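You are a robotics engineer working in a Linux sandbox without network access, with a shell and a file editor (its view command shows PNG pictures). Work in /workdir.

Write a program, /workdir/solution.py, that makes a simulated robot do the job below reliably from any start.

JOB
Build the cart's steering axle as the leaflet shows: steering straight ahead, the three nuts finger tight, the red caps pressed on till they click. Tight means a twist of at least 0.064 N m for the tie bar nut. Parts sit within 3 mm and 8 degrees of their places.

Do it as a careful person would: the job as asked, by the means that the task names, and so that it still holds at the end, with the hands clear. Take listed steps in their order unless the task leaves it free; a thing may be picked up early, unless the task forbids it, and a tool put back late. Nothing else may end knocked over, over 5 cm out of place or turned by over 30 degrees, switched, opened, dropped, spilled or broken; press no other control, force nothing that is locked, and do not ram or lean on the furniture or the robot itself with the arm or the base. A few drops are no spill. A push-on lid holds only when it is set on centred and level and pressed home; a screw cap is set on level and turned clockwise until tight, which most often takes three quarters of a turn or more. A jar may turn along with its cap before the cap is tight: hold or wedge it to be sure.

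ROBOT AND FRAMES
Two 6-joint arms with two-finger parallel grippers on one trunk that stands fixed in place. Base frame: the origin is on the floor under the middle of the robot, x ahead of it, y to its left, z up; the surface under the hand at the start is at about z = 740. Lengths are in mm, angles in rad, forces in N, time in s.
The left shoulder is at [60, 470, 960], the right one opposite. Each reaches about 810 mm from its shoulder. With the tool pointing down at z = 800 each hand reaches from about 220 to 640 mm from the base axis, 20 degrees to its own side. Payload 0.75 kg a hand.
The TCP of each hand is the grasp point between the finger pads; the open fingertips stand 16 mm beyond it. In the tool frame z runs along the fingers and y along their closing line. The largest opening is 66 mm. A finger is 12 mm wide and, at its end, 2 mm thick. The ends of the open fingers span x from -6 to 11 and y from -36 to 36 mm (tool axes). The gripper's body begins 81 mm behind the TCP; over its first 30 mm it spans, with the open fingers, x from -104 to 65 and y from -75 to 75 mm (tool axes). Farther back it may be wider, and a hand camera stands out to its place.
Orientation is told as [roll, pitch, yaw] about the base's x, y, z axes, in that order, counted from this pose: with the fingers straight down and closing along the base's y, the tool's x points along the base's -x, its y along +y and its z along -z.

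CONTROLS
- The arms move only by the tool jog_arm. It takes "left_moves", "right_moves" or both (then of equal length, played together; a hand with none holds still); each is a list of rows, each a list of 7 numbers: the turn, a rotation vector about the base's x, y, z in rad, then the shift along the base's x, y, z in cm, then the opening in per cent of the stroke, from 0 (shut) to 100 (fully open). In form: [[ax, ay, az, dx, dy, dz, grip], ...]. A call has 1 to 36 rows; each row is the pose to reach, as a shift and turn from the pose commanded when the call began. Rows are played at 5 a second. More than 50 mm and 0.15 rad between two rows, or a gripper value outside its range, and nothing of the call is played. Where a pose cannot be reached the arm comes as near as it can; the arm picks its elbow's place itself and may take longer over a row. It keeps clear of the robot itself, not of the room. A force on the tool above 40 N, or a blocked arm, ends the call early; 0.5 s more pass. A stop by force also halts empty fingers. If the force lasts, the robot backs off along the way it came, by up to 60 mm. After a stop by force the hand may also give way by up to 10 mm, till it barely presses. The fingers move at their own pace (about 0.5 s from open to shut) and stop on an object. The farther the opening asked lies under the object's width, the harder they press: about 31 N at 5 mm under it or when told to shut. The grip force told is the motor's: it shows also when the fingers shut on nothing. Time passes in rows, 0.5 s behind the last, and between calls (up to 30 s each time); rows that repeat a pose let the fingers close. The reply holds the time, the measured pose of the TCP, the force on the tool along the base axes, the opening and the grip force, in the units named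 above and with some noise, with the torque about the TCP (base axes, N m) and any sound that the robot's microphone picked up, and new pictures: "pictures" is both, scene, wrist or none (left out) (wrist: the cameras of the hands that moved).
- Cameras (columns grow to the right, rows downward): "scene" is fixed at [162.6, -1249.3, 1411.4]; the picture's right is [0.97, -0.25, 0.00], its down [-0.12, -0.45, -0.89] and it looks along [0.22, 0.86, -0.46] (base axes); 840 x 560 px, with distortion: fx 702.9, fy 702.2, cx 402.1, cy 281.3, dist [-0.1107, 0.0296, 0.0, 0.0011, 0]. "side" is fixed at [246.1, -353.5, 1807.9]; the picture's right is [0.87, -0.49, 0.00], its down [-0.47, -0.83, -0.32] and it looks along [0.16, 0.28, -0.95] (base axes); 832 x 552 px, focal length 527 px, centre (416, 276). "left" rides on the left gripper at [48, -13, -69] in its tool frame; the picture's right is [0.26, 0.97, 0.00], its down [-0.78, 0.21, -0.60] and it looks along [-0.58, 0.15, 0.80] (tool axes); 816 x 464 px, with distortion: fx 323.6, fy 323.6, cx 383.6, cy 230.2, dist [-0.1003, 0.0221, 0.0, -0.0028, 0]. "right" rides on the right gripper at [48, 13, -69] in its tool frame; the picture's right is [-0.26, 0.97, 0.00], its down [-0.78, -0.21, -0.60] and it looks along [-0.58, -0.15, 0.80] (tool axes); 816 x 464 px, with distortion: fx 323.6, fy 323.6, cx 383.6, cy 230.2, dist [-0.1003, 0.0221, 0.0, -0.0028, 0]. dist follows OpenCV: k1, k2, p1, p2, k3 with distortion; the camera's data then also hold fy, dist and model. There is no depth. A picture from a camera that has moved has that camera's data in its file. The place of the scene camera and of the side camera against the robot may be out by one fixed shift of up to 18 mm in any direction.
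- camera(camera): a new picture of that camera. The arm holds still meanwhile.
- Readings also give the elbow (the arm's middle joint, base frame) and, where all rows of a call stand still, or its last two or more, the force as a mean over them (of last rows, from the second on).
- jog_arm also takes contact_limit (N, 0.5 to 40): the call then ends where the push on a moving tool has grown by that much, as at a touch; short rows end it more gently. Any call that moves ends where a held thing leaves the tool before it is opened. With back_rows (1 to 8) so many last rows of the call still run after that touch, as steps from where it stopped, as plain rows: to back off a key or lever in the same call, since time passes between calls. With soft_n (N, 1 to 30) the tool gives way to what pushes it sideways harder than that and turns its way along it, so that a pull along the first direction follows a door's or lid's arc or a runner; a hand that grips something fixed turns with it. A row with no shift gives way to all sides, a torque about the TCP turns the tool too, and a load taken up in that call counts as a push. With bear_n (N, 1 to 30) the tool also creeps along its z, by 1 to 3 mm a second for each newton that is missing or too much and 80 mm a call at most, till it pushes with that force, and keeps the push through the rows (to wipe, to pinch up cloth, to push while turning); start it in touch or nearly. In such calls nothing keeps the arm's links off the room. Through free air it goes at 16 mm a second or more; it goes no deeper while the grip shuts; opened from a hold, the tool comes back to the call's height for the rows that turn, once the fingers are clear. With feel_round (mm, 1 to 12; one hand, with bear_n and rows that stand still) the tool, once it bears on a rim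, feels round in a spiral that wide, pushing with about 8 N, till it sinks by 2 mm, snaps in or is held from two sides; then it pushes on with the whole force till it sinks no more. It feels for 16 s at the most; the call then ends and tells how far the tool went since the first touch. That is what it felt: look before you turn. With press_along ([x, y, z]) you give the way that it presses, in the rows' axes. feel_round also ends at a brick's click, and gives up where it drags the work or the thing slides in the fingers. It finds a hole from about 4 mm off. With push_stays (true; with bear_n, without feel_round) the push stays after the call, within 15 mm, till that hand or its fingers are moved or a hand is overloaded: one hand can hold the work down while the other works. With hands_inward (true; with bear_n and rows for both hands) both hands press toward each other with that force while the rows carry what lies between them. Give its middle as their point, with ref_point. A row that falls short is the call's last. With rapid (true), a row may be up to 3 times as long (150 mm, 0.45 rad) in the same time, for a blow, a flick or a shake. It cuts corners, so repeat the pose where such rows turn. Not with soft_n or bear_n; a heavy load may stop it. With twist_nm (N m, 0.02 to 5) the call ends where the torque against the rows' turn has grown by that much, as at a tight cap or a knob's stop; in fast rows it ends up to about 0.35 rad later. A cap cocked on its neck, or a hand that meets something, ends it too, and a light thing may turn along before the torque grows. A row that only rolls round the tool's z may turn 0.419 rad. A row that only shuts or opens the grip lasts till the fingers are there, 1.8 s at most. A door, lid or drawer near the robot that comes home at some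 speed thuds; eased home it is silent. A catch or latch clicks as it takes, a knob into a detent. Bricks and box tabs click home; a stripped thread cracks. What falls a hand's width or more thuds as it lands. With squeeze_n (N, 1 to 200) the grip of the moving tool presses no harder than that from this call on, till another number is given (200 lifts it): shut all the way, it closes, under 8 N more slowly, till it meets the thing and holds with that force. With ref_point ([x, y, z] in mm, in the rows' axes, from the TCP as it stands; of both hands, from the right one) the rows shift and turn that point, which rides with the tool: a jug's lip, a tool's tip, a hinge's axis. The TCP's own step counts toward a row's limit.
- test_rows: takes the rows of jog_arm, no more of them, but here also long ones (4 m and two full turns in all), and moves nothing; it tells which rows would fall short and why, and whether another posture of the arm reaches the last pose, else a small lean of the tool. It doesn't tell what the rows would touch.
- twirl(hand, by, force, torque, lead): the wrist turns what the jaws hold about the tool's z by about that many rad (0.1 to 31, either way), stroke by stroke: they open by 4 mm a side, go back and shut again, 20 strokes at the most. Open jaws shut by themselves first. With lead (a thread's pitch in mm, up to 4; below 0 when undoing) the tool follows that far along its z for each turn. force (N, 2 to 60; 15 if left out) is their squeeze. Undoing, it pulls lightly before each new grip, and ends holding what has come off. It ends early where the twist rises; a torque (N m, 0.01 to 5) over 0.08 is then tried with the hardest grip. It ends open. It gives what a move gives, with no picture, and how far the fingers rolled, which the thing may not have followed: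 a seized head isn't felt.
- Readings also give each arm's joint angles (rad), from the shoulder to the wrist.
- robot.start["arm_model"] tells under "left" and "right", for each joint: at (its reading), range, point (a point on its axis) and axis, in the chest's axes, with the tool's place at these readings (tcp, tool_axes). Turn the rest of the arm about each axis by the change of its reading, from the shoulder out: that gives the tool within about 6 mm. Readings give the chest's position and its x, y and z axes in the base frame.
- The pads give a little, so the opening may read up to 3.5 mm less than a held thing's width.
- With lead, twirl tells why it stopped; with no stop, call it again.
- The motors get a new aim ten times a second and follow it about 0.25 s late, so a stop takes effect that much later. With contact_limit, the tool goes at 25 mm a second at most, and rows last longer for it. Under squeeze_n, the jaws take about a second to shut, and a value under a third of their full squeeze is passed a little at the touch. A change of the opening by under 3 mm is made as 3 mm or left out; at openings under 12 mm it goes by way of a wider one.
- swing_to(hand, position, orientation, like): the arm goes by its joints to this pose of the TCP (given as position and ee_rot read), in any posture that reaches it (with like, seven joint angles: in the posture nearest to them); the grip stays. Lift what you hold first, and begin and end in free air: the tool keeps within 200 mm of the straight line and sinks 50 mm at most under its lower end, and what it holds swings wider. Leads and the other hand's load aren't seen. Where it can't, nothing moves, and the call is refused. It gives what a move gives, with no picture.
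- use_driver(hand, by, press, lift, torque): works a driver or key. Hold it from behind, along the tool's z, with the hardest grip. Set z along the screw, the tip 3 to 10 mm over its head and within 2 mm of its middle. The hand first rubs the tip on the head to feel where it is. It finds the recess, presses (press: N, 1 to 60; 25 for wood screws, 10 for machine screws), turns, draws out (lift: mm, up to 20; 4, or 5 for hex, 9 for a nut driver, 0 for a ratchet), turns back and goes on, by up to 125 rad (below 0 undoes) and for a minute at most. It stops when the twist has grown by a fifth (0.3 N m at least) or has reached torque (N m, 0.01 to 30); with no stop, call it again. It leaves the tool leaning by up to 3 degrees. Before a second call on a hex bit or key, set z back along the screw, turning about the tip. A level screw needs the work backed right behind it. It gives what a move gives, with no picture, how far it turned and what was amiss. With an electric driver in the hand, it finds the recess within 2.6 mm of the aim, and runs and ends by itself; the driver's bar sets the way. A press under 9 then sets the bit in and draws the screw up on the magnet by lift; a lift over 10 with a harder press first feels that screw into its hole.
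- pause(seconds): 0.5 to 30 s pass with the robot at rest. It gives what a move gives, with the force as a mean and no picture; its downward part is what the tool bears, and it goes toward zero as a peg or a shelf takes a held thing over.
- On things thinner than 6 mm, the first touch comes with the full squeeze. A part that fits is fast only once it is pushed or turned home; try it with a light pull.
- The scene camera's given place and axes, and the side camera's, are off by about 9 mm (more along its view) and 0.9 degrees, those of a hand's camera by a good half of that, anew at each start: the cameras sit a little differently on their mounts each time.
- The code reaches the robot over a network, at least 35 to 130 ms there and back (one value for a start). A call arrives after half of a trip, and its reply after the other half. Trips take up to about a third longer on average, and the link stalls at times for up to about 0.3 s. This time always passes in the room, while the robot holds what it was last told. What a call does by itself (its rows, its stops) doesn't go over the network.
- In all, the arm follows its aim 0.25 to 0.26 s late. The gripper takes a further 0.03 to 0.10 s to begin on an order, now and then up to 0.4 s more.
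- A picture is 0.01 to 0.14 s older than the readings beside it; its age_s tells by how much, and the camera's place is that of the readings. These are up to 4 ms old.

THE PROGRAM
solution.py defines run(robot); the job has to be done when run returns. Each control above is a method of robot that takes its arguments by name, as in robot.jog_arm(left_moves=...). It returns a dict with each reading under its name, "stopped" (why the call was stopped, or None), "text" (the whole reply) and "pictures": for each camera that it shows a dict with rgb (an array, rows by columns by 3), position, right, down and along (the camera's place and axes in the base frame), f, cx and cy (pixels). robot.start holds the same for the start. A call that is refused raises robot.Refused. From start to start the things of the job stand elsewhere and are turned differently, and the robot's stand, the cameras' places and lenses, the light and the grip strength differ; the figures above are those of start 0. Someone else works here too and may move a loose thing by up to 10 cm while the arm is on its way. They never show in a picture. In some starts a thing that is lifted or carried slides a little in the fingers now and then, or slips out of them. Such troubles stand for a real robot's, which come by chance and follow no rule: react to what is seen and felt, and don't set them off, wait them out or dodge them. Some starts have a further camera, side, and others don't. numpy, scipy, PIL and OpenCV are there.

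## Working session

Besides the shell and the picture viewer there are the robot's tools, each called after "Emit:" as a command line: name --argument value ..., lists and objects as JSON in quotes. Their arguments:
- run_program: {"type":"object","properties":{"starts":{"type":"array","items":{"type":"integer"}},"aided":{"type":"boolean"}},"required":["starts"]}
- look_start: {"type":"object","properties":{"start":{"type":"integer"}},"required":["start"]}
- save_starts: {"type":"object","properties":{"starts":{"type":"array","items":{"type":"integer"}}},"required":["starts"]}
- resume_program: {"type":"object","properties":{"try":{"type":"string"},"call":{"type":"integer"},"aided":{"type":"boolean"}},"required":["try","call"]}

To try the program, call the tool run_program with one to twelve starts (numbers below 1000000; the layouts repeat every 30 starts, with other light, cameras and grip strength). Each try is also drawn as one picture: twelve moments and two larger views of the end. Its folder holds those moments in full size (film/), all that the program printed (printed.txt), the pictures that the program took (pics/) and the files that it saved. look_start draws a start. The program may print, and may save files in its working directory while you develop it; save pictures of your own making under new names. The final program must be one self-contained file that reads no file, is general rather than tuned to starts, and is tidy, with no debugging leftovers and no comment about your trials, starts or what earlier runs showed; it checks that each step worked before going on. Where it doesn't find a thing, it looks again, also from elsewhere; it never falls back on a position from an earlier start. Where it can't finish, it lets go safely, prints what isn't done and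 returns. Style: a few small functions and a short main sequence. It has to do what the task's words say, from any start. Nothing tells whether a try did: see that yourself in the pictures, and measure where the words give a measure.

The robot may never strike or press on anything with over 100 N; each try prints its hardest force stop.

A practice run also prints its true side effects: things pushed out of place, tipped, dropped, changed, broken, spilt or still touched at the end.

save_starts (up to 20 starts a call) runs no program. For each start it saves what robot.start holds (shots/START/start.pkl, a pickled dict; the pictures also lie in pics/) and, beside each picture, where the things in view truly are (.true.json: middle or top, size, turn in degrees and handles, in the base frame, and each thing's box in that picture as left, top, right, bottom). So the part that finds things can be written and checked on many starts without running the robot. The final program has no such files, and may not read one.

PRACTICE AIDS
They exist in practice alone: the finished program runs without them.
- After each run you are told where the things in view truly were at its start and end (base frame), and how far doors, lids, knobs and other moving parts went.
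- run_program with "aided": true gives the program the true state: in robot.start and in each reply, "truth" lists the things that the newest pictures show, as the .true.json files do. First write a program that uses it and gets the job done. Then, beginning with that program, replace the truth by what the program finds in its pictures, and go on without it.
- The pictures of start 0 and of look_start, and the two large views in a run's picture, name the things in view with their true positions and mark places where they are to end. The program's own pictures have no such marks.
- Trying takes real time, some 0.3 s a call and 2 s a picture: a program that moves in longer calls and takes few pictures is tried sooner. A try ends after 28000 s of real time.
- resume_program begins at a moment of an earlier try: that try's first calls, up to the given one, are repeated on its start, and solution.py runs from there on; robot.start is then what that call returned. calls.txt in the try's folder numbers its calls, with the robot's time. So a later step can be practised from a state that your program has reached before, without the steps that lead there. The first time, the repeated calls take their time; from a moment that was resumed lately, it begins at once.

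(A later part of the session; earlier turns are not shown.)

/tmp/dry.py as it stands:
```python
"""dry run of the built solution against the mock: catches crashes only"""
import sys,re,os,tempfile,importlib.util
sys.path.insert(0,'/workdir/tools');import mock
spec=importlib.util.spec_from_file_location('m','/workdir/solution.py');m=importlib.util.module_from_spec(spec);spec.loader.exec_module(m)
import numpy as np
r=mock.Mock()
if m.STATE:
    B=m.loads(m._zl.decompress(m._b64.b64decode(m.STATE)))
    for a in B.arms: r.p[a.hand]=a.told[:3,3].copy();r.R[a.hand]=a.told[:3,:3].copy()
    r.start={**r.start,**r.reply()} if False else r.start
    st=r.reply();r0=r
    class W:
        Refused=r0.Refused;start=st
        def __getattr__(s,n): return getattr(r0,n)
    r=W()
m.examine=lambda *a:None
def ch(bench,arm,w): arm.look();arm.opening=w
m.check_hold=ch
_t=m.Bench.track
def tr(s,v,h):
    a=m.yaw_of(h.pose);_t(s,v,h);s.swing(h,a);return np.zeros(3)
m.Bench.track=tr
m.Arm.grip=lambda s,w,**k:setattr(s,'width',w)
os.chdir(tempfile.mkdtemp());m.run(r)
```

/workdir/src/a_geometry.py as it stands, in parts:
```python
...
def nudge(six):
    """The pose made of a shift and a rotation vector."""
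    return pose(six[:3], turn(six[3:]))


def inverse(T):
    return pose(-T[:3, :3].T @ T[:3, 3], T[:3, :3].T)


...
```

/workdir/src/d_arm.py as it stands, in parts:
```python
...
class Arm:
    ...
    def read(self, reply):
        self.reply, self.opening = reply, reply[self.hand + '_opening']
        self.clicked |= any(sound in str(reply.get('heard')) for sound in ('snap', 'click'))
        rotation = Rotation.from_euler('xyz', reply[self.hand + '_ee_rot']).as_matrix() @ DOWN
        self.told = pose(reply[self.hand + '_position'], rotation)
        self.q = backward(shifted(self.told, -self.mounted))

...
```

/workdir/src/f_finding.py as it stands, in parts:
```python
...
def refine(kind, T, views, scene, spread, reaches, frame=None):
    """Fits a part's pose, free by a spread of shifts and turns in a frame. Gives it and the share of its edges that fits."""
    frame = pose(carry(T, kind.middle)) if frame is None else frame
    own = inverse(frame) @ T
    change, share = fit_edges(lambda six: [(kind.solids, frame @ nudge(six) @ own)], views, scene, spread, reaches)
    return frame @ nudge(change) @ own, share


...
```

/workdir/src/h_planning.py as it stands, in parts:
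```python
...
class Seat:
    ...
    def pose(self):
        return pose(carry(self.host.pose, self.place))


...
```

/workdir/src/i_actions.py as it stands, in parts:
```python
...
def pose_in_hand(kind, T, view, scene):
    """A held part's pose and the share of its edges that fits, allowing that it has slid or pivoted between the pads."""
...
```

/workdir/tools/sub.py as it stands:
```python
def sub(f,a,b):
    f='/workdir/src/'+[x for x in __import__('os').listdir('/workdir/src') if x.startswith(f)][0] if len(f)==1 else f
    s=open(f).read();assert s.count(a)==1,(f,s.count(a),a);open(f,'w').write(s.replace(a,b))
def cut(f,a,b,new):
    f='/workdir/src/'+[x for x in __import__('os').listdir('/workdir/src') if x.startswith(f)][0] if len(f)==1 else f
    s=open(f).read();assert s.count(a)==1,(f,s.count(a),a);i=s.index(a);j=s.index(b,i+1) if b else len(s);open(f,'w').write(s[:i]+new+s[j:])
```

```bash
cd /workdir; cat src/i_actions.py
```

```text
# ---------------------------------------------------------------- picking up and putting down

def examine(bench, part, views):
    """Takes a part's pose from fresh views, or strikes it off the bench if they do not show it."""
    T, score, _ = locate(part.kind, part.middle, 6 + part.kind.radius / 6, views, bench.scene(part), bench.relief(part))
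    say('examine', part.kind.name, round(score, 2), carry(T, part.kind.middle), 'moved', carry(T, part.kind.middle) - part.middle, 'tilt', round(np.degrees(angle_between(T[:3, 2], Z))))  # dev
    event('examine', part.kind, T, views, bench.parts, bench.parts.index(part))  # dev
    if score < (0 if part.kind.turns > 1 else 0.3):
        bench.strike_off(part)
        raise Trouble(f'the {part.kind.name} is not where it was seen')
    part.pose = T


def feasible(plan, part):
    if np.isinf(plan.cost):
        raise Trouble(f'no hand can take the {part.kind.name}')
    return plan


def approach(bench, part, seat):
    """Looks at a part from two sides, ending over it. Gives the plan to carry it."""
    plan = plan_carry(bench, part, seat)
    if np.isinf(plan.cost):
        arm = bench.nearest_arm(part.middle)
        first = look_at(bench, arm, part.middle, 150 + part.kind.radius, floor=12)
        examine(bench, part, [first, look_at(bench, arm, part.middle, 150 + part.kind.radius, [first.tool] * 2, 12)])
        plan = feasible(plan_carry(bench, part, seat), part)
    arm, hover = plan.arm, shifted(plan.tool, Z * HOVER)
    views = [look_at(bench, arm, part.middle, 125 + 0.6 * part.kind.radius, [hover] * 2, 12)]
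    arm.width = min(STROKE, plan.width + 30)
    travel(bench, arm, hover, picture=True)
    examine(bench, part, views + [arm.look()])
    plan = feasible(plan_carry(bench, part, seat, [arm]), part)
    say('plan', arm.hand, round(plan.cost, 1), plan.final, plan.goal[:3, 3], 'tilt', round(np.degrees(angle_between(plan.tool[:3, 2], -Z))))  # dev
    return plan


def take_hold(bench, part, plan):
    """Comes down on a part and shuts the fingers, which centre it between them."""
    arm, hover = plan.arm, shifted(plan.tool, Z * HOVER)
    arm.width = plan.width + ROOM
    if norm(gap(arm.tool(), hover) * (1, 1, 1, 60, 60, 60)) > 15:
        travel(bench, arm, hover)
    arm.slide(shifted(plan.tool, Z * 18))
    arm.slide(shifted(plan.tool, Z * 8))
    arm.slide(plan.tool, touch=True)
    say('at grasp', gap(plan.tool, arm.tool()) * [1, 1, 1, 57, 57, 57])  # dev
    arm.trim(plan.tool, tolerance=1.8, tries=2)
    if bench.relief(part).clearance(carry(plan.tool, hand_points(arm.width))) < 0.5:
        arm.slide(shifted(plan.tool, -3 * Z), touch=True)
    arm.grip(0)
    say('gripped', gap(plan.tool, arm.tool()) * [1, 1, 1, 57, 57, 57], arm.opening, 'of', plan.width)  # dev
    arm.load, arm.held = part, inverse(arm.tool()) @ part.pose
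    arm.held[1, 3] = (inverse(plan.tool) @ part.pose)[1, 3]


def pick_up(bench, part, plan):
    take_hold(bench, part, plan)
    if not plan.arm.holds(plan.width):
        let_go(plan.arm, max(plan.width, plan.arm.opening), HOVER)
        bench.strike_off(part)
        raise Trouble(f'the fingers have missed the {part.kind.name}')
    plan.arm.slide(shifted(plan.tool, Z * HOVER), picture=True)
    check_hold(bench, plan.arm, plan.width)


def pose_in_hand(kind, T, view, scene):
    """A held part's pose and the share of its edges that fits, allowing that it has slid or pivoted between the pads."""
    pad, best = view.tool @ pose(PAD), (T, -1)
    spread = [2, 0.3, 0.8, 0.01, 0.1 if kind is WASHER else 0.03, 0.02] if kind.turns > 1 else [2, 0.3, 1.5, 0.02, 0.06, 0.06]
    for slide, pivot in itertools.product((0, -2.5, 2.5), (0, -0.3, 0.3)):
        found = refine(kind, pad @ nudge((slide, 0, 0, 0, pivot, 0)) @ inverse(pad) @ T, [view], scene, spread, (14, 8, 4, 2.5), pad)
        best = found if found[1] > best[1] + 0.12 else best
        if best[1] > 0.45:
            break
    return best


def check_hold(bench, arm, width):
    """Makes sure that the part is in the hand, and measures how it lies there."""
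    view, kind = arm.look(), arm.load.kind
    if not arm.holds(width):
        raise Trouble(f'the {kind.name} is not between the fingers')
    T, share = pose_in_hand(kind, arm.carried, view, bench.scene())
    event('held', kind, T, [view], bench.parts, bench.parts.index(arm.load))  # dev
    held = inverse(arm.tool()) @ T
    say('in hand', round(share, 2), arm.opening, carry(held @ inverse(arm.held), PAD) - PAD, np.degrees(turn_of(held @ inverse(arm.held))))  # dev
    arm.held, arm.load.pose = held, T


def let_go(arm, width, rise):
    """Takes the load off the arm's springs, opens the fingers and lifts the hand for a picture."""
    arm.slack = np.zeros(6)
    arm.follow([arm.q], touch=True)
    if arm.load is not None:
        arm.load.pose, arm.load = arm.carried, None
    arm.grip(width + PLAY)
    arm.rise(rise, picture=True)


def lower(arm, goal, **options):
    """Moves the held part straight to a pose. Gives how far from it the part stays."""
    arm.slide(goal @ inverse(arm.held), **options)
    return arm.carried[:3, 3] - goal[:3, 3]


def set_down(bench, arm, goal, width):
    part, goal = arm.load, rested(arm.load.kind, goal, bench.relief())
    travel(bench, arm, shifted(goal, Z * 25) @ inverse(arm.held))
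    lower(arm, shifted(goal, Z * 6))
    lower(arm, shifted(goal, -Z), touch=True)
    say('set down', gap(goal, arm.carried) * [1, 1, 1, 57, 57, 57])  # dev
    let_go(arm, width, HOVER)
    examine(bench, part, [arm.look()])


def seek(bench, kind):
    """Looks for a missing part, first round where the last one went missing and then over the whole table."""
    near = bench.nearest_arm(bench.lost)
    sweep = [(arm, np.array([x, y * arm.side, 0.0]), 0.8 * distance) for arm in sorted(bench.arms, key=lambda arm: arm is not near)
             for x, y, distance in SURVEY[::-1]]
    views = []
    for arm, place, distance in [(near, bench.lost, distance) for distance in (220, 220, 260, 150)] + sweep:
        with contextlib.suppress(Trouble):
            views.append(look_at(bench, arm, place, distance, [view.tool for view in views if view.aims_near(place)], 25))
        if len(views) % 2 == 0:
            bench.take_stock(views[-6:], [kind])
        if kind not in bench.missing():
            return
    if not bench.loose(kind):
        raise Stuck(f'no {kind.name} is to be found')


def recover(bench, seat=None):
    """After trouble: lays down what a hand still holds, and strikes off what it has lost, unless that is in its seat."""
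    for arm in bench.arms:
        part = arm.load
        if part is not None:
            part.pose = arm.carried
            arm.rise(max(10, PIN_TOP + 15 - part.pose[2, 3]), picture=True)
            if arm.opening > 8:
                lay_aside(bench, arm)
                continue
            arm.load = None
            if seat and norm((part.pose - seat.pose)[:2, 3]) < 12:
                check_seat(bench, arm, part, seat)
            else:
                bench.strike_off(part)


def lay_aside(bench, arm):
    part = arm.load
    poses = pose([BAR_REST]) if part.kind is TIE_BAR else free_places(bench, part, part.middle, YAWS @ part.pose[:3, :3])[:200]
    tools = shifted(poses, Z * 8) @ inverse(arm.held)
    costs = hand_cost(arm, tools, arm.opening + PLAY, bench.relief()).clip(0, 100)
    costs += 1000 * ~(arm.reaches(shifted(tools, -8 * Z)) & arm.reaches(shifted(tools, Z * HOVER)))
    set_down(bench, arm, poses[costs.argmin()], arm.opening)


# ---------------------------------------------------------------- fitting parts

def likeliest(tried):
    """The offset from the sighted place at which a pin most likely is, given those at which it was not."""
    offsets = np.mgrid[-4:4.1:0.25, -4:4.1:0.25, 0:1].reshape(3, -1).T
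    odds = np.exp(-(norm(offsets, axis=1) / 2.6) ** 2)
    for offset in tried:
        odds *= 1 - 0.7 * np.exp(-(norm((offsets - offset)[:, :2], axis=1) / 1.8) ** 2)
    return offsets[odds.argmax()]


def line_up(bench, plan, seat, aside):
    """Looks at the held part and its host, and holds it just over its pin. Gives its pose in the seat as the camera sees that."""
    arm = plan.arm
    lower(arm, pose(seat.pose[:3, 3] + aside + Z * (seat.rise + 8), plan.goal[:3, :3]), picture=True)
    check_hold(bench, arm, plan.width)
    shift = bench.track(arm.look(), seat.host)
    goal = pose(seat.pose[:3, 3] + shift, plan.goal[:3, :3])
    lower(arm, shifted(goal, aside + Z * (seat.rise + 3.5)))
    arm.trim(shifted(goal, aside + Z * (seat.rise + 3)), arm.held, 0.8)
    say('lined up', aside[:2], gap(goal, arm.carried) * [1, 1, 1, 57, 57, 57])  # dev
    return goal


def offers(bench, plan, seat, depth):
    """Lowers the held part on its pin again and again, round about the sighted place. Yields its pose in the seat and its miss."""
    arm, tried = plan.arm, []
    travel(bench, arm, shifted(plan.goal, Z * (seat.rise + 20)) @ inverse(arm.held))
    for _ in range(12):
        aside = likeliest(tried)
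        goal = line_up(bench, plan, seat, aside)
        miss = lower(arm, shifted(goal, aside + Z * (seat.rise - depth)), touch=True)
        say('threading', gap(goal, arm.carried) * [1, 1, 1, 57, 57, 57], 'rise', seat.rise, arm.reply[arm.hand + '_force'])  # dev
        yield goal, miss
        tried.append(aside + miss)
        arm.rise(14)
    raise Trouble(f'the {arm.load.kind.name} does not go on its pin')


def slide_down(arm, goal):
    """Takes a part that is started on its pin down to its seat, pushing harder and rocking it where it binds."""
    stalls = 0
    while stalls < 6:
        start = arm.carried[2, 3] - goal[2, 3]
        if start < (2.5 if stalls < 2 else 5):
            return
        over, rock = max(start - 16, -2.5 - 2 * min(stalls, 3)), turn(Z * 1.9 * stalls) @ X * 0.025 * (stalls > 1)
        left = over + lower(arm, pose(goal[:3, 3] + Z * over, turn(rock) @ goal[:3, :3]), touch=True)[2]
        say('down', stalls, gap(goal, arm.carried) * [1, 1, 1, 57, 57, 57], arm.reply[arm.hand + '_force'])  # dev
        stalls += left > start - 4
    raise Trouble(f'the {arm.load.kind.name} sticks on its pin')


def seat_score(bench, part, view):
    """How well a picture agrees with a part lying in its seat."""
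    shift, scene = bench.track(view, part if part.kind in LINKS else part.seat.host), bench.scene(part)
    T, share = refine(part.kind, shifted(part.pose, shift), [view], scene, [0.5, 0.5, 4, 0.01, 0.01, 0.01], (12, 6, 3, 2), part.seat.pose)
    overlap, area = agreement(part.kind, T[None], [Patch(view, part.middle, part.kind.radius + 15, scene)])[:, 0]
    say('seat', part.kind.name, round(overlap / max(area, 1), 2), round(share, 2), T[:3, 3] - shift - part.seat.pose[:3, 3])  # dev
    event('seat', part.kind, T, [view], bench.parts, bench.parts.index(part))  # dev
    return overlap / max(area, 1)


def check_seat(bench, arm, part, seat):
    """Makes sure, from several sides if need be, that a part that has left the hand lies in its seat. A nut is felt for later."""
    part.pose, part.seat = pose(seat.pose[:3, 3], righting(part.pose[:3, 2]) @ part.pose[:3, :3]), seat
    views = [arm.look()]
    if part.kind is NUT:
        bench.track(views[0], seat.host, 0.3)
        return
    scores = [seat_score(bench, part, views[-1])]
    for distance in (190, 150, 230):
        if max(scores) < 0.1:
            views.append(look_at(bench, arm, part.middle, distance + 0.5 * part.kind.radius, [view.tool for view in views], 20))
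            scores.append(seat_score(bench, part, views[-1]))
    if max(scores) < -0.2:
        bench.strike_off(part)
        raise Trouble(f'the {part.kind.name} is not in its seat')


def slide_on(bench, plan, seat):
    """Slides the held part down its pin or stud."""
    arm, part = plan.arm, plan.arm.load
    goal = next(goal for goal, miss in offers(bench, plan, seat, 8) if miss[2] < 3.8 and norm(miss[:2]) < 4)
    slide_down(arm, shifted(goal, Z * seat.drop))
    let_go(arm, plan.width, max(seat.rise + 10, HOVER))
    check_seat(bench, arm, part, seat)


def draw_near(bench, bar, seat):
    """Draws the tie bar along its rests, if that makes for a much better grip."""
    def cost(T):
        lying, bar.pose = bar.pose, T
        carrying, bar.pose = plan_carry(bench, bar, seat).cost, lying
        return carrying + (0 if T is lying else 2 + plan_haul(bench, bar, T).cost / 4)
    goal = min([bar.pose] + [pose(np.add(BAR_REST, (-10, 40 * arm.side, 0))) for arm in bench.arms], key=cost)
    if goal is not bar.pose:
        arm = plan_haul(bench, bar, goal).arm
        examine(bench, bar, [look_at(bench, arm, carry(bar.pose, Y * 70 * arm.side), 230)])
        plan = feasible(plan_haul(bench, bar, goal), bar)
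        take_hold(bench, bar, plan)
        plan.arm.slide(plan.release)
        plan.arm.trim(plan.release, tolerance=12)
        let_go(plan.arm, plan.width + 5, HOVER)
        bar.pose = goal


def move_aside(bench, part):
    """Takes a loose part to a place on the board where the links do not come."""
    for _ in range(3):
        spots = [T[:3, 3] for T in free_places(bench, part, part.middle, YAWS[:1]) if not swept(T[:3, 3], 45)]
        seat = min((Seat(bench.beam, spot, HOVER) for spot in spots[:4]), key=lambda seat: plan_carry(bench, part, seat).cost, default=None)
        if seat is None or not swept(part.middle, 25 if part.kind is DRAWBAR_PIN else 40):
            return
        plan = approach(bench, part, seat)
        pick_up(bench, part, plan)
        set_down(bench, plan.arm, plan.release @ plan.arm.held, plan.width)


def uncover(bench, part, seat):
    """Swings a link off a part that lies under it. If the seat swings too, the part is first brought out into the open."""
    swing = plan_uncovering(bench, part)
    if swing:
        say('uncover', part.kind.name, part.middle, swing[0].kind.name, swing[1])  # dev
        stands_at(bench, *swing, 0.1)
        if swing[0] is seat.host or bench.tied:
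            move_aside(bench, part)
            raise Trouble(f'the {part.kind.name} lay under the steering')


def fit(bench, kind, seat, method=slide_on):
    """Fetches a part of this kind, by way of the board if need be, and fits it. Gives the part in the seat."""
    recover(bench, seat)
    for _ in range(5):
        if bench.occupant(kind, seat):
            return bench.occupant(kind, seat)
        mark(bench, kind.name)  # dev
        if kind in bench.missing():
            seek(bench, kind)
        part = min(bench.loose(kind), key=lambda part: plan_carry(bench, part, seat).cost)
        if kind is TIE_BAR:
            draw_near(bench, part, seat)
        elif kind.turns > 1:
            uncover(bench, part, seat)
        plan = approach(bench, part, seat)
        pick_up(bench, part, plan)
        if plan.final:
            plan.goal = shifted(plan.goal, -Z * seat.drop)
            method(bench, plan, seat)
        else:
            set_down(bench, plan.arm, plan.release @ plan.arm.held, plan.width)
    raise Trouble(f'the {kind.name} has not come to its seat')
```

```bash
cd /workdir; cat src/j_fastening.py src/k_main.py
```

```text
# ---------------------------------------------------------------- caps, nuts and steering

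PITCH, SIXTH, ROLL, TWIST = 1.25, np.pi / 3, 2.62, 0.13
NUT_START, NUT_HOME, NUT_ROOM = 27.3, 20.0, 30.0
NUT_POINT = np.array([2.5, 0, PAD[2]])


def press_home(bench, cap):
    """Presses a cap with the shut fingertips, ever harder, till it clicks."""
    plan = plan_touch(bench, carry(cap.pose, Z * CAP.height))
    arm, tool = plan.arm, plan.tool
    tips = FINGERTIPS @ tool[:3, :3].T
    touching = pose(carry(cap.pose, Z * CAP.height) - np.average(tips, 0, np.exp(-2 * tips[:, 2])), tool[:3, :3])
    for forces in ((14, 22, 29), (29, 30)):
        arm.width = 0
        travel(bench, arm, shifted(touching, Z * 20), picture=True)
        seen = shifted(touching, bench.track(arm.look(), bench.beam))
        arm.slide(shifted(seen, Z * 5))
        arm.trim(shifted(seen, Z * 4), tolerance=1.5)
        for force in forces:
            if not arm.clicked:
                arm.bear(force)
                say('bear', force, gap(seen, arm.tool()) * [1, 1, 1, 57, 57, 57], arm.reply[arm.hand + '_force'], arm.clicked)  # dev
        arm.rise(50, touch=True)
        arm.anchor()
        if arm.clicked:
            return
    check_seat(bench, arm, cap, cap.seat)
    raise Trouble('a red cap does not click')


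def fit_cap(bench, seat):
    cap = fit(bench, CAP, seat)
    if not cap.fast and not any(arm.clicked for arm in bench.arms):
        press_home(bench, cap)
    cap.fast = True
    for arm in bench.arms:
        arm.clicked = False


def bites(arm):
    """Turns a nut that is held on its stud. Tells whether a light pull shows that the thread has taken."""
    if arm.q[5] > 0.6:
        arm.roll(-arm.q[5])
    arm.roll(ROLL - arm.q[5], -Z)
    low = arm.tool()
    for height in (10, 15):
        arm.slide(shifted(low, Z * height), touch=True)
        say('pull', height, gap(low, arm.tool())[:3], arm.reply[arm.hand + '_force'], arm.opening)  # dev
        risen = arm.tool()[2, 3] - low[2, 3]
        if risen < height - 4 and arm.push < -4:
            return arm.slide(low, touch=True)
        if risen > 7.5:
            break
    return False


def start_nut(bench, plan, seat):
    arm, nut = plan.arm, plan.arm.load
    next(goal for goal, _ in offers(bench, plan, seat, 6) if bites(arm))
    let_go(arm, NUT_ROOM - PLAY, HOVER)
    check_seat(bench, arm, nut, seat)


def take_nut(bench, arm, nut, tool, higher):
    """Rolls the open hand back by whole flats of the nut, and shuts it on the nut, clear of the washer. Tells whether it has it."""
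    start = arm.q[5] - (arm.q[5] + ROLL + 0.2) // SIXTH * SIXTH
    arm.roll(start - arm.q[5], pictures='wrist')
    link, height = nut.seat.host, max(nut.seat.place[2] + 2, NUT_HOME + 4.5) + higher
    shift = bench.track(arm.look(), link, 0.45)
    goal = pose(carry(link.pose, (LEVER, 0, height)) + shift, tool[:3, :3] @ turn(Z * (start - arm.joints(tool)[5])))
    arm.slide(goal @ pose(-NUT_POINT))
    arm.trim(goal, pose(NUT_POINT), 1.5, 6)
    arm.grip(0)
    say('nut taken', gap(goal, arm.tool() @ pose(NUT_POINT)) * [1, 1, 1, 57, 57, 57], 'opening', arm.opening, 'height', round(nut.seat.place[2] - NUT_HOME, 1))  # dev
    return on_nut(arm)


def on_nut(arm):
    return 11 < arm.opening < 15.5


def stroke(arm, nut, angle, proof):
    """Turns the held nut on, and draws its stud toward the steering angle meanwhile. Tells whether the twist stopped it."""
    start, height, link = arm.q[5], nut.seat.place[2], nut.seat.host
    by, step = (1.8, 0.08) if proof else (ROLL - start, 0.4 if height > NUT_HOME + 1.6 else 0.16)
    draw = link.pose[:3, 1] * np.clip(LEVER * (angle - yaw_of(link.pose)), -4, 4) * (not proof)
    orbit = arm.tool()[:3, :3] @ (turn(Z * by) @ NUT_POINT - NUT_POINT)
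    free = arm.roll(by, draw - orbit - Z * by * PITCH / (2 * np.pi), step, twist_nm=TWIST)
    nut.seat.place = (LEVER, 0, max(height - (arm.q[5] - start) * PITCH / (2 * np.pi), NUT_HOME))
    say('stroke', proof, round(arm.q[5] - start, 2), free, arm.opening, arm.reply[arm.hand + '_force'], arm.reply[arm.hand + '_torque'], nut_truth(arm))  # dev
    return not free and on_nut(arm)


def tighten(bench, nut, angle):
    """Runs a nut down by strokes of the wrist, till the twist stops a stroke and then a slow one with a new grip."""
    plan = plan_touch(bench, carry(nut.seat.host.pose, (LEVER, 0, NUT_HOME)))
    arm, tool = plan.arm, plan.tool
    arm.width, stopped, higher, misses = NUT_ROOM, False, 0.0, 0
    say('tighten', arm.hand, 'lean', round(np.degrees(angle_between(tool[:3, 2], -Z))), 'bend', arm.joints(tool)[2].round(2))  # dev
    travel(bench, arm, shifted(tool, Z * 25))
    for _ in range(22):
        if take_nut(bench, arm, nut, tool, higher):
            proof, misses = stopped, 0
            stopped = stroke(arm, nut, angle, proof)
            nut.fast = bool(proof and stopped and nut.seat.place[2] < NUT_HOME + 2.5)
        else:
            higher, misses = np.clip(higher + (1.5 if arm.opening > 13 else -1.5), -3, 4.5), misses + 1
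        arm.grip(NUT_ROOM)
        arm.rise(HOVER if nut.fast else 12, picture=nut.fast)
        if nut.fast:
            bench.track(arm.look(), nut.seat.host, 0.3)
            return
        if misses > 3:
            bench.strike_off(nut)
            raise Trouble('the nut is not on its stud')
    raise Trouble('the nut does not get tight')


def fit_nut(bench, seat):
    nut = fit_on_stud(bench, NUT, seat, start_nut)
    if not nut.fast:
        mark(bench, 'tighten')  # dev
        tighten(bench, nut, handy_angle(bench, seat.host))


def fit_on_stud(bench, kind, seat, method=slide_on):
    """Swings a link to where its stud is handy, and fits a part on that."""
    recover(bench, seat)
    angle, link = handy_angle(bench, seat.host), bench.of(YOKE)[0] if bench.tied else seat.host
    if abs(angle - yaw_of(seat.host.pose)) > 0.15 and not bench.occupant(kind, seat):
        stands_at(bench, link, angle, 0.1)
    return fit(bench, kind, seat, method)


def steer(bench, link, angle, tolerance):
    """Swings a link to an angle by its handle, watching it, as the arm may give way before the link does."""
    plan = feasible(plan_haul(bench, link, pose(link.pose[:3, 3], turn(Z * angle))), link)
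    arm, aim, way = plan.arm, yaw_of(link.pose), np.sign(angle - yaw_of(link.pose))
    take_hold(bench, link, plan)
    own, arm.load = inverse(arm.held), None
    for _ in range(30):
        left = way * (angle - yaw_of(link.pose))
        if left < tolerance / 2 or not arm.holds(plan.width) or abs(aim - yaw_of(link.pose)) > 0.5:
            break
        step = way * np.clip(left - 0.03 * (left > 0.1), 0.015, 0.3)
        aim += step
        bench.swing(link, yaw_of(link.pose) + step)
        arm.follow([arm.joints(pose(link.pose[:3, 3] + turn(Z * aim) @ own[:3, 3], link.pose[:3, :3] @ own[:3, :3]))], picture=True, touch=True)
        bench.track(arm.look(), link, 0.3)
        say('steer', round(np.degrees(aim), 1), arm.reply[arm.hand + '_force'], arm.opening)  # dev
    let_go(arm, plan.width + 5, HOVER)


def stands_at(bench, link, angle, tolerance):
    """Looks whether a link stands at an angle, and steers it there if it does not."""
    place = carry(link.pose, (40, 0, 0))
    bench.track(look_at(bench, bench.nearest_arm(place), place, 170, floor=20), link, 0.45)
    stands = abs(yaw_of(link.pose) - angle) < tolerance
    if not stands:
        steer(bench, link, angle, tolerance)
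    return stands


def set_steering(bench, angle, tolerance):
    """Sets the steering to an angle, till all three links are seen to stand so."""
    mark(bench, 'set_steering')  # dev
    for slack in np.linspace(1, 1.8, 6):
        if all([stands_at(bench, bench.of(kind)[0], angle, tolerance * slack) for kind in (YOKE, RIGHT_KNUCKLE, LEFT_KNUCKLE)]):
            return
    raise Stuck('the steering does not stay where it is set')


# ---------------------------------------------------------------- the leaflet's steps

def insist(bench, step, *arguments):
    """Repeats a step till it goes through without trouble, each time in other ways than those that failed."""
    for attempt in range(8):
        for arm in bench.arms:
            arm.aims, arm.shunned = [], arm.shunned + arm.aims if attempt else []
        try:
            return step(bench, *arguments)
        except Trouble as trouble:
            reason = str(trouble)
            print(f'Trying again, as {reason}.')
    raise Stuck(reason)


def survey(bench):
    for arm in bench.arms:
        insist(bench, calibrate, arm)
    bench.find_leaflet()
    bench.take_stock(bench.views, bench.missing())
    event('survey', bench.views)  # dev
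    bench.views = []
    for kind in bench.missing():
        seek(bench, kind)


def fit_collars(bench):
    for y in PINS:
        insist(bench, fit, COLLAR, Seat(bench.beam, (0, y, BEAM_TOP), 50))


def fit_links(bench):
    def clear_pin(bench):
        recover(bench)
        if DRAWBAR_PIN in bench.missing():
            seek(bench, DRAWBAR_PIN)
        move_aside(bench, bench.of(DRAWBAR_PIN)[0])
    insist(bench, clear_pin)
    for kind, y in ((YOKE, PINS[1]), (RIGHT_KNUCKLE, PINS[0]), (LEFT_KNUCKLE, PINS[2])):
        insist(bench, fit, kind, Seat(bench.beam, (0, y, BEAM_TOP + 8), 42))


def fit_caps(bench):
    for y in PINS:
        insist(bench, fit_cap, Seat(bench.beam, (0, y, BEAM_TOP + 40), 10))


def fit_spacers(bench):
    for link in links(bench):
        insist(bench, fit_on_stud, SPACER, Seat(link, (LEVER, 0, PLATE), STUD_TOP - PLATE))


def fit_tie_bar(bench):
    def attempt(bench):
        recover(bench, seat)
        if not bench.occupant(TIE_BAR, seat):
            set_steering(bench, handy_angle(bench, seat.host), 0.012)
        fit(bench, TIE_BAR, seat)
    seat = Seat(bench.of(YOKE)[0], (LEVER, 0, 14), STUD_TOP - 14)
    insist(bench, attempt)


def fit_washers(bench):
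    for link in links(bench):
        insist(bench, fit_on_stud, WASHER, Seat(link, (LEVER, 0, 18), STUD_TOP - 18, 4))


def fit_nuts(bench):
    for link in links(bench)[::-1]:
        insist(bench, fit_nut, Seat(link, (LEVER, 0, NUT_START), STUD_TOP - NUT_START))


def fit_drawbar_pin(bench):
    insist(bench, set_steering, 0, 0.05)
    insist(bench, fit, DRAWBAR_PIN, Seat(bench.of(YOKE)[0], (-78, 0, PLATE - 30), 30))


def set_straight(bench):
    insist(bench, set_steering, 0, 0.018)


STEPS = [(survey, 'finding the parts'), (fit_collars, 'the thrust collars'), (fit_links, 'the yoke and the knuckles'),
         (fit_caps, 'the red caps'), (fit_spacers, 'the spacers'), (fit_tie_bar, 'the tie bar'), (fit_washers, 'the washers'),
         (fit_nuts, 'the nuts'), (fit_drawbar_pin, 'the drawbar pin'), (set_straight, 'steering straight ahead')]


def withdraw(bench):
    """Lays down what the hands hold and takes them clear."""
    with contextlib.suppress(Trouble):
        recover(bench)
    for arm in bench.arms:
        with contextlib.suppress(Trouble):
            park(bench, arm)


def run(robot):
    bench = Bench([Arm(robot, 'right'), Arm(robot, 'left')]) if not STATE else resumed(robot)  # dev
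    bench = Bench([Arm(robot, 'right'), Arm(robot, 'left')])  # final
    for rank, (step, _) in enumerate(STEPS):
        if rank < getattr(bench, 'rank', 0): continue  # dev
        bench.rank = rank  # dev
        try:
            step(bench)
        except (Stuck, robot.Refused) as reason:
            print(f'Stopped, as {reason}. Not done: {", ".join(words for _, words in STEPS[rank:])}.')
            break
    else:
        print('The steering axle is built.')
    withdraw(bench)
    mark(bench, 'end')  # dev
```

```bash
cd /workdir; cat tools/build.py tools/lib.py tools/ev.py tools/sub.py; cat /tmp/t6.py; ls tools /tmp/*.py
```

```text
"""usage: build.py [limit_s] [extra.py] [state_file] | build.py final"""
import sys,glob,re,base64,zlib
src=''.join(open(f).read() for f in sorted(glob.glob('/workdir/src/*.py')))
a=sys.argv[1:]
if a[:1]==['final']:
    src='\n'.join(l.replace('  # final','') for l in src.split('\n') if not l.rstrip().endswith('# dev'))
else:
    src='\n'.join(l for l in src.split('\n') if not l.rstrip().endswith('# final'))
    for f in a[1:]:
        if f.endswith('.py'): src+='\n'+open(f).read()
    st=[f for f in a if f.endswith('.pkl')]
    call=int(re.search(r'state_(\d+)',st[0]).group(1)) if st else 0
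    src+=open('/workdir/tools/hooks.py').read().replace('CALL0',str(call))
    src+='STATE = %r\n'%(base64.b64encode(zlib.compress(open(st[0],'rb').read())) if st else None)
    src+=open('/workdir/tools/watchdog.txt').read().replace('LIMIT_S',a[0])
    print('resume at',call)
compile(src,'solution.py','exec');open('/workdir/solution.py','w').write(src)
import glob,pickle,sys,time,os
for _f in sorted(glob.glob('/workdir/src/*.py')): exec(compile(open(_f).read(),_f,'exec'))
np.set_printoptions(precision=2,suppress=True,linewidth=200)
def draw(v,Es,s=1,gamma=.6):
    im=cv2.resize((255*(v.rgb[...,::-1]/255.)**gamma).astype('uint8'),None,fx=s,fy=s,interpolation=cv2.INTER_CUBIC)
    for (own,n,pl,f),T in Es:
      for a,b,k in zip(v.pixels(carry(T,own)),v.distort(pl),f):
        a=tuple(((a+.5)*s-.5).round().astype(int))
        if k: cv2.line(im,a,tuple(((b+.5)*s-.5).round().astype(int)),(0,0,255))
        cv2.circle(im,a,0 if s<3 else 1,(0,255,0) if k else (255,0,255),-1)
    return im[::-1,::-1].copy()
def tile(ims,path='/workdir/v/a.png',width=1700):
    rows=[[]]
    for i in ims:
        if rows[-1] and sum(a.shape[1] for a in rows[-1])+i.shape[1]>width: rows.append([])
        rows[-1].append(i)
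    W=max(sum(i.shape[1] for i in r) for r in rows);out=[]
    for r in rows:
        H=max(i.shape[0] for i in r);a=np.hstack([np.pad(i,((0,H-len(i)),(0,0),(0,0))) for i in r]);out.append(np.pad(a,((0,2),(0,W-a.shape[1]),(0,0))))
    cv2.imwrite(path,np.vstack(out))
def dataset(run,hand,tags=('view',)):
    d=pickle.load(open(f'/workdir/runs/{run}/log.pkl','rb'))
    class R: start={**d['log'][0],'arm_model':d['model']}
    arm=Arm(R,hand);V=[]
    for e in d['log']:
        if e['hand']==hand and e['tag'] in tags and 'img' in e:
            arm.read({**e,'pictures':{hand:{**e['cam'],'rgb':cv2.imread(f'/workdir/runs/{run}/'+e['img'])[...,::-1]}}});V.append(arm.look())
    return arm,V
RUNS=['006_start0','007_start13','007_start22','007_start34','007_start47']
import json
def truth(n):
    th={}
    for f in sorted(glob.glob(f'/workdir/shots/{n%30}/pics/*.true.json')):
        for t in json.load(open(f))['things']: th[t['name'],tuple(t['centre'])]=t
    o=np.array([t['centre'] for t in th.values() if t['name']=='steering tie bar'][0])-[151,0,16]
    return [{**t,'p':np.array(t['centre'])-o} for t in th.values()]
def calibrated(run):
    E=pickle.load(open('/workdir/v/errs.pkl','rb'));out=[]
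    for hand in('left','right'):
        arm,V=dataset(run,hand);arm.errors=E[run,hand]
        for v in V: arm.place_view(v)
        out+=V
    return out
def sees(v,p,m=15): return bool(v.inside(v.pixels(p),m)) and np.isinf(cast(v.eye,unit(p+np.array([[0,0,0],[12,0,0],[-12,0,0],[0,12,0],[0,-12,0]])-v.eye),v.fingers)[0]).all()
def crop(v,p,r=20,n=120):
    u=v.pixels(p);k=r*323/carry(inverse(v.camera),p)[2]/n*2
    M=np.array([[-k,0,u[0]+k*n/2],[0,-k,u[1]+k*n/2]])
    return cv2.warpAffine((v.rgb*v.balance()).clip(0,255).astype('uint8')[...,::-1],M,(n,n),flags=cv2.INTER_CUBIC|cv2.WARP_INVERSE_MAP)
def sweep(V,P,n=12,q=50):
    mid=P.reshape(-1,3).mean(0);st=[]
    for v in sorted(V,key=lambda v:norm(v.eye-mid)):
        u=v.pixels(P);ok=v.inside(u)&(norm(v.flat(P),axis=-1)<1.8)
        if ok.mean()<.15: continue
        s=P[::4,::4];free=np.isinf(cast(v.eye,unit(s.reshape(-1,3)-v.eye),v.fingers)[0]).reshape(s.shape[:2])
        ok&=cv2.resize(cv2.erode(free.astype('uint8'),np.ones((3,3))),P.shape[1::-1],interpolation=0)>0
        if ok.mean()<.15: continue
        st.append(np.where(ok[...,None],v.sample(v.rgb,u)*v.balance(),np.nan).astype('f4'))
        if len(st)>=n: break
    st=np.sort(np.array(st),0);k=(np.isfinite(st).sum(0,keepdims=True)-1).clip(0)*q//100
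    return np.nan_to_num(np.take_along_axis(st,k,0)[0]).clip(0,255).astype('uint8')[...,::-1].copy()
def top(V,x0,x1,y0,y1,z,s,T=np.eye(4),tick=20,gamma=1,**k):
    A,B=np.meshgrid(np.arange(x1,x0,-1/s),np.arange(y1,y0,-1/s),indexing='ij')
    im=(255*(sweep(V,carry(T,np.stack([A,B,0*A+z],-1)),**k)/255.)**gamma).astype('uint8')
    for x in range(-(-x0//tick)*tick,x1,tick): cv2.line(im,(0,int((x1-x)*s)),(8,int((x1-x)*s)),(0,255,0));cv2.putText(im,str(x),(9,int((x1-x)*s)+4),0,.35,(255,0,0))
    for y in range(-(-y0//tick)*tick,y1,tick): cv2.line(im,(int((y1-y)*s),0),(int((y1-y)*s),8),(0,255,0));cv2.putText(im,str(y),(int((y1-y)*s)-10,18),0,.35,(255,0,0))
    return im
def overlay(v,kind,T,scene,r=None,n=240,reach=2.5):
    p=carry(T,kind.middle);u=v.pixels(p);k=(r or kind.radius*1.4)*323/carry(inverse(v.camera),p)[2]/n*2
    M=np.array([[-k,0,u[0]+k*n/2],[0,-k,u[1]+k*n/2]])
    im=cv2.warpAffine((255*((v.rgb*v.balance()).clip(0,255)/255)**.7).astype('uint8')[...,::-1],M,(n,n),flags=cv2.INTER_CUBIC|cv2.WARP_INVERSE_MAP)
    own,nn,pl,f=v.edges(kind.solids,T,scene+[(kind.solids,T)],reach);to=lambda a:tuple(((M[:,2]-a)/k).round().astype(int))
    for a,b,g in zip(v.pixels(carry(T,own)),v.distort(pl),f):
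        if g: cv2.line(im,to(a),to(b),(0,0,255))
        cv2.circle(im,to(a),1,(0,255,0) if g else (255,0,255),-1)
    return im
exec(open('/workdir/tools/hooks.py').read().replace('CALL0','0'))
def folder(r): return sorted(glob.glob(f'/workdir/runs/{r}*'),key=lambda p:(len(p),p))[0]
def getlog(r):
    f=folder(r);L=loads(open(f+'/log.pkl','rb').read(),None,f);L['events']=[loads(e,None,f) for e in L['events']];return L
def getstate(r,n=None):
    f=folder(r);return loads(open(f+f'/state_{n:04d}.pkl' if n else sorted(glob.glob(f+'/state_*'))[0],'rb').read(),None,f)
def surveyed(r): return [e[2] for e in getlog(r)['events'] if e[1]=='survey'][0]
_PF={}
def picfile(f,call,hand):
    if f not in _PF:
        L=loads(open(f+'/log.pkl','rb').read(),None,f);cs=[c[0] for c in L['calls'] if c[1]=='camera' or 'pictures' in c[2]]
        fs=[p for p in sorted(glob.glob(f+'/pics/*.png'),key=lambda p:int(os.path.basename(p).split('_')[0])) if 'left' in p or 'right' in p]
        _PF[f]=dict(zip(cs[::-1],fs[::-1]))
    return _PF[f].get(call,f+f'/pics/000_{hand}.png')
def joints_log(r,hand,a,b):
    L=getlog(r);arm=[x for x in getstate(r).arms if x.hand==hand][0];out=[]
    for n,name,k,o in L['calls']:
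        arm.read(o);out.append((n,k,arm.q.copy(),arm.tool(),o))
    return arm,[x for x in out if a<=x[0]<=b]
def commands_log(r,hand):
    arm,J=joints_log(r,hand,0,1e9);cmd=forward([a for a in getstate(r).arms if a.hand==hand][0].command);out=[]
    for n,k,q,T,o in J:
        if hand+'_moves' in k:
            C=backward(np.array([pose(cmd[:3,3]+np.array(r[3:6])*10,turn(r[:3])@cmd[:3,:3]) for r in k[hand+'_moves']]));cmd=forward(C[-1])
            if o['stopped']: cmd=forward(q)
            out.append((n,C,q,T,o))
    return arm,out
"""ev.py RUN TAG[,TAG] [first last] [-k kind] [-e]: overlays of logged events"""
exec(open('/workdir/tools/lib.py').read())
a=sys.argv[1:];ev='-e' in a;kd=a[a.index('-k')+1] if '-k' in a else '';n=int(a[a.index('-n')+1]) if '-n' in a else 200
lo,hi=(int(a[2]),int(a[3])) if len(a)>3 and a[2].isdigit() else (0,1e9)
ims=[]
for r in a[0].split(','):
  for e in getlog(r)['events']:
    if e[1] in a[1].split(',') and lo<=e[0]<=hi and kd in e[2].name:
        _,tag,kind,T,views,parts,i=e;scene=[(JIG,np.eye(4))]+[(p.kind.solids,p.pose) for j,p in enumerate(parts) if j!=i]
        for v in views:
            im=overlay(v,kind,T,scene,r=kind.radius*(1.8 if kind.turns>1 else 1.1),n=n if kind.turns>1 else 2*n);cv2.putText(im,f'{r[-2:]} {e[0]} {tag}',(2,12),0,.4,(255,255,255));ims.append(im)
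            if ev:
                P=Patch(v,carry(T,kind.middle),kind.radius*1.8,scene);x=P.channels.transpose(1,2,0).clip(0,255).astype('uint8')[...,::-1]
                y=np.repeat(((P.evidence(kind.colour)+1)*127).astype('uint8')[...,None],3,2);ims.append(cv2.resize(np.vstack([x,y]),(len(im)//2,len(im))))
tile(ims)
def sub(f,a,b):
    f='/workdir/src/'+[x for x in __import__('os').listdir('/workdir/src') if x.startswith(f)][0] if len(f)==1 else f
    s=open(f).read();assert s.count(a)==1,(f,s.count(a),a);open(f,'w').write(s.replace(a,b))
def cut(f,a,b,new):
    f='/workdir/src/'+[x for x in __import__('os').listdir('/workdir/src') if x.startswith(f)][0] if len(f)==1 else f
    s=open(f).read();assert s.count(a)==1,(f,s.count(a),a);i=s.index(a);j=s.index(b,i+1) if b else len(s);open(f,'w').write(s[:i]+new+s[j:])
exec(open('/workdir/tools/lib.py').read())
ims=[];K=KINDS[sys.argv[1]]
for s in sys.argv[2].split(','):
  for e in getlog(f'024_start{s}')['events']:
    if e[1] in('held',) and e[2] is K and len(ims)<42:
        _,tag,kind,T,(v,),parts,i=e;scene=[(JIG,np.eye(4))]+[(p.kind.solids,p.pose) for j,p in enumerate(parts) if j!=i]
        F=v.tool@pose(PAD);T2,share=pose_in_hand(kind,T,v,scene);h=inverse(F)@T2
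        txt='%.1f %.1f %.1f t%.0f'%(*carry(h,kind.middle),np.degrees(turn_of(inverse(F)@T2@inverse(T)@F)[1]))
        im=overlay(v,kind,T2,scene,r=1.7*kind.radius if kind.turns>1 else kind.radius,n=240);cv2.putText(im,f'{s} {e[0]} {tag} {share:.2f}',(2,12),0,.45,(0,255,255));cv2.putText(im,txt,(2,232),0,.45,(0,255,255));ims.append(im)
tile(ims)
/tmp/b1.py
/tmp/c1.py
/tmp/c2.py
/tmp/c3.py
/tmp/cal.py
/tmp/cal2.py
/tmp/cal3.py
/tmp/cal3b.py
/tmp/cal4.py
/tmp/cal5.py
/tmp/crop.py
/tmp/dry.py
/tmp/e1.py
/tmp/e10.py
/tmp/e11.py
/tmp/e2.py
/tmp/e3.py
/tmp/e4.py
/tmp/e5.py
/tmp/e6.py
/tmp/e7.py
/tmp/e8.py
/tmp/e9.py
/tmp/f1.py
/tmp/f2.py
/tmp/f3.py
/tmp/fm.py
/tmp/fr.py
/tmp/fr2.py
/tmp/fr3.py
/tmp/fr4.py
/tmp/h1.py
/tmp/j1.py
/tmp/j2.py
/tmp/k1.py
/tmp/k10.py
/tmp/k11.py
/tmp/k12.py
/tmp/k2.py
/tmp/k3.py
/tmp/k4.py
/tmp/k5.py
/tmp/k6.py
/tmp/k7.py
/tmp/k8.py
/tmp/k9.py
/tmp/o.py
/tmp/p1.py
/tmp/p2.py
/tmp/rk4.py
/tmp/s1.py
/tmp/s2.py
/tmp/s3.py
/tmp/sheet.py
/tmp/st.py
/tmp/t1.py
/tmp/t2.py
/tmp/t3.py
/tmp/t4.py
/tmp/t5.py
/tmp/t6.py
/tmp/t7.py
/tmp/t8.py
/tmp/x6.py

tools:
build.py
dry.py
ev.py
exp.sh
exp1.py
fingerfit.py
fitkin.py
geo.py
hooks.py
jigfit.py
kin.py
lib.py
mock.py
o2.py
ortho.py
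plan.py
r1.py
redo.py
sfm.py
shape.py
stock.py
sub.py
trackset.py
watchdog.txt
x1.py
x2.py
x3.py
x4.py
x5.py
x_survey.py
```

```bash
cd /workdir; cat tools/devhead.txt tools/hooks.txt tools/watchdog.txt 2>/dev/null; cat /tmp/rk4.py; cat tools/dry.py; cat tools/plan.py; df -h /workdir | tail -1; du -sh runs
```

```text
import threading as _th, os as _os, sys as _sys, time as _time, ctypes as _ct
_plain_run = run
def run(robot, limit=LIMIT_S):
    main = _th.get_ident(); done = _th.Event()
    def dog():
        if not done.wait(limit):
            print('WATCHDOG', flush=True)
            _ct.pythonapi.PyThreadState_SetAsyncExc(_ct.c_ulong(main), _ct.py_object(KeyboardInterrupt))
            if not done.wait(90): _os._exit(3)
    _th.Thread(target=dog, daemon=True).start()
    t = _time.time()
    try: _plain_run(robot)
    finally:
        done.set(); print('real s', round(_time.time() - t), 'cpu s', round(_time.process_time()))
def fixup(b):
    b.rank = 1
    for a in b.arms:
        a.lead = -SAG; a.anchor()
"""Dry run of the built solution against a mock with joint play and sag (no contact, no real pictures): catches crashes only."""
import sys,re,os,tempfile,importlib.util
sys.path.insert(0,'/workdir/tools');import mock
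spec=importlib.util.spec_from_file_location('m','/workdir/solution.py');m=importlib.util.module_from_spec(spec);spec.loader.exec_module(m)
import numpy as np
B=m.loads(m._zl.decompress(m._b64.b64decode(m.STATE)));A={a.hand:a for a in B.arms}
class M(mock.Mock):
    def __init__(s):
        super().__init__();s.s0=s.start;s.c={h:a.command.copy() for h,a in A.items()};s.q={h:a.q.copy() for h,a in A.items()};s.sync()
    def sync(s):
        for h,a in A.items(): T=m.forward(s.q[h]);s.p[h]=T[:3,3]+a.mounted;s.R[h]=T[:3,:3]
    def jog_arm(s,left_moves=None,right_moves=None,pictures=None,**k):
        hs=[]
        for h,rows in(('left',left_moves),('right',right_moves)):
            if rows is None: continue
            a=np.array([[0]*7]+rows,float);assert 1<=len(rows)<=36;assert np.linalg.norm(np.diff(a[:,3:6],axis=0),axis=1).max()<=5.0001
            T=m.forward(s.c[h])
            for r in a[1:]:
                s.c[h]=m.backward(m.pose(T[:3,3]+r[3:6]*10,m.turn(r[:3])@T[:3,:3]));s.q[h]=np.clip(s.q[h],s.c[h]+m.SAG-m.FRICTION,s.c[h]+m.SAG+m.FRICTION)
            s.g[h]=max(a[-1,6]*.66,13);hs.append(h)
        s.sync();return {**s.reply(hs if pictures else ()),**({'heard':'snap'} if 'bear_n' in k else {}),**({'stopped':'twist'} if 'twist_nm' in k and len(left_moves or right_moves)>20 else {})}
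    def swing_to(s,hand,position,orientation,like):
        h=hand;s.c[h]=m.backward(m.pose(np.array(position)-A[h].mounted,m.Rotation.from_euler('xyz',orientation).as_matrix()@m.DOWN));s.q[h]=np.clip(s.q[h],s.c[h]+m.SAG-m.FRICTION,s.c[h]+m.SAG+m.FRICTION);s.sync();return s.reply()
r0=M()
class W:
    Refused=r0.Refused;start=r0.reply()
    def __getattr__(s,n): return getattr(r0,n)
m.examine=lambda *a:None
def ch(bench,arm,w): arm.look();arm.opening=w
m.check_hold=ch;m.Arm.holds=lambda s,w:True
_t=m.Bench.track
def tr(s,v,h,*x):
    a=m.yaw_of(h.pose);_t(s,v,h);s.swing(h,a);return np.zeros(3)
m.Bench.track=tr
_c=m.seat_score
m.seat_score=lambda *a:(_c(*a),1)[1]
_b=m.bites
m.bites=lambda a:(_b(a),True)[1]
os.chdir(tempfile.mkdtemp());m.run(W())
"""plan.py STATE...: plays the whole job on the planner alone"""
exec(open('/workdir/tools/lib.py').read())
out=[]
def approach(bench,part,seat): return feasible(plan_carry(bench,part,seat),part)
def pick_up(bench,part,plan):
    plan.arm.load,plan.arm.held=part,inverse(plan.tool)@part.pose;out.append('%s:%s%.1f(%d/%d)%s'%(part.kind.name.split()[-1][:4],plan.arm.hand[0],plan.cost,np.degrees(angle_between(plan.tool[:3,2],-Z)),np.degrees(angle_between(plan.release[:3,2],-Z)),'' if plan.final else '~'))
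def set_down(bench,arm,goal,width):
    p=arm.load;ax=goal[:3,2];R=righting(ax)@goal[:3,:3] if ax[2]>.6 else righting(np.r_[0,0,1.])@turn(unit(np.cross(ax,ax*(1,1,0))+1e-9)*angle_between(ax,ax*(1,1,0)))@goal[:3,:3]
    p.pose=squared(p.kind,rested(p.kind,posed(p.kind,carry(goal,p.kind.middle),R),bench.relief()));arm.load=None
def put(bench,plan,seat):
    p=plan.arm.load;p.pose,p.seat=plan.goal,seat;plan.arm.load=None
def stands_at(bench,link,angle,tol):
    if abs(yaw_of(link.pose)-angle)<tol: return True
    plan=feasible(plan_haul(bench,link,pose(link.pose[:3,3],turn(Z*angle))),link);out.append('steer-%s:%s%.1f>%d'%(link.kind.name[0],plan.arm.hand[0],plan.cost,np.degrees(angle)))
    bench.swing(link,angle)
    for l in links(bench) if bench.tied else []: l.pose=pose(l.pose[:3,3],turn(Z*angle))
    bench.swing(link,angle);return False
_fit=fit
def fit(bench,kind,seat,method=None): return _fit(bench,kind,seat,put)
def press_home(bench,cap): pass
def tighten(bench,nut,angle):
    p=plan_touch(bench,carry(nut.seat.host.pose,(LEVER,0,NUT_HOME)));out.append('turn:%.2f'%p.cost)
def take_hold(bench,part,plan): out.append('haul:%.1f'%plan.cost)
def let_go(*a): pass
def look_at(*a,**k): pass
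def examine(*a): pass
def seek(bench,kind): raise Stuck('missing '+kind.name)
Arm.slide=Arm.trim=lambda *a,**k:None
mark=lambda *a:None
say=lambda *a:out.append(' '.join(map(str,a)))
_print=print
for f in sys.argv[1:]:
    b=loads(open(f,'rb').read());out.clear();t=time.time();print=lambda s:out.append('!!'+s[17:])
    for step,words in STEPS[1:]:
        try: step(b)
        except Stuck as e: out.append('STUCK '+str(e));break
    _print(f,'%.0fs'%(time.time()-t),' '.join(out),'\n',flush=True)
/dev/vda        252G  4.2G   77G   6% /
1.7G	runs
```

```bash
cd /workdir; python3 - <<'E'
exec(open('tools/sub.py').read())
cut('i','def pose_in_hand','def check_hold','''def pose_in_hand(kind, T, view, scene):
    """A held part's pose and the share of its edges that fits, allowing that it has slid or pivoted between the pads."""
    pad, best = view.tool @ pose(PAD), (T, -1)
    spread = [2, 0.6, 1.2, 0.02, 0.1 if kind is WASHER else 0.03, 0.02] if kind.turns > 1 else [2, 0.3, 1.5, 0.02, 0.06, 0.06]
    for rise, slide, pivot in itertools.product((0, 2.5, -2.5), (0, -2.5, 2.5), (0, -0.3, 0.3) if kind is WASHER else (0,)):
        found = refine(kind, pad @ nudge((slide, 0, rise, 0, pivot, 0)) @ inverse(pad) @ T, [view], scene, spread, (14, 8, 4, 2.5), pad)
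        best = found if found[1] > best[1] + 0.12 else best
        if best[1] > 0.45:
            break
    return best


''')
E
time python3 /tmp/t6.py washer 0,15,23
```

```text
real	0m7.704s
user	0m6.654s
sys	0m0.312s
```

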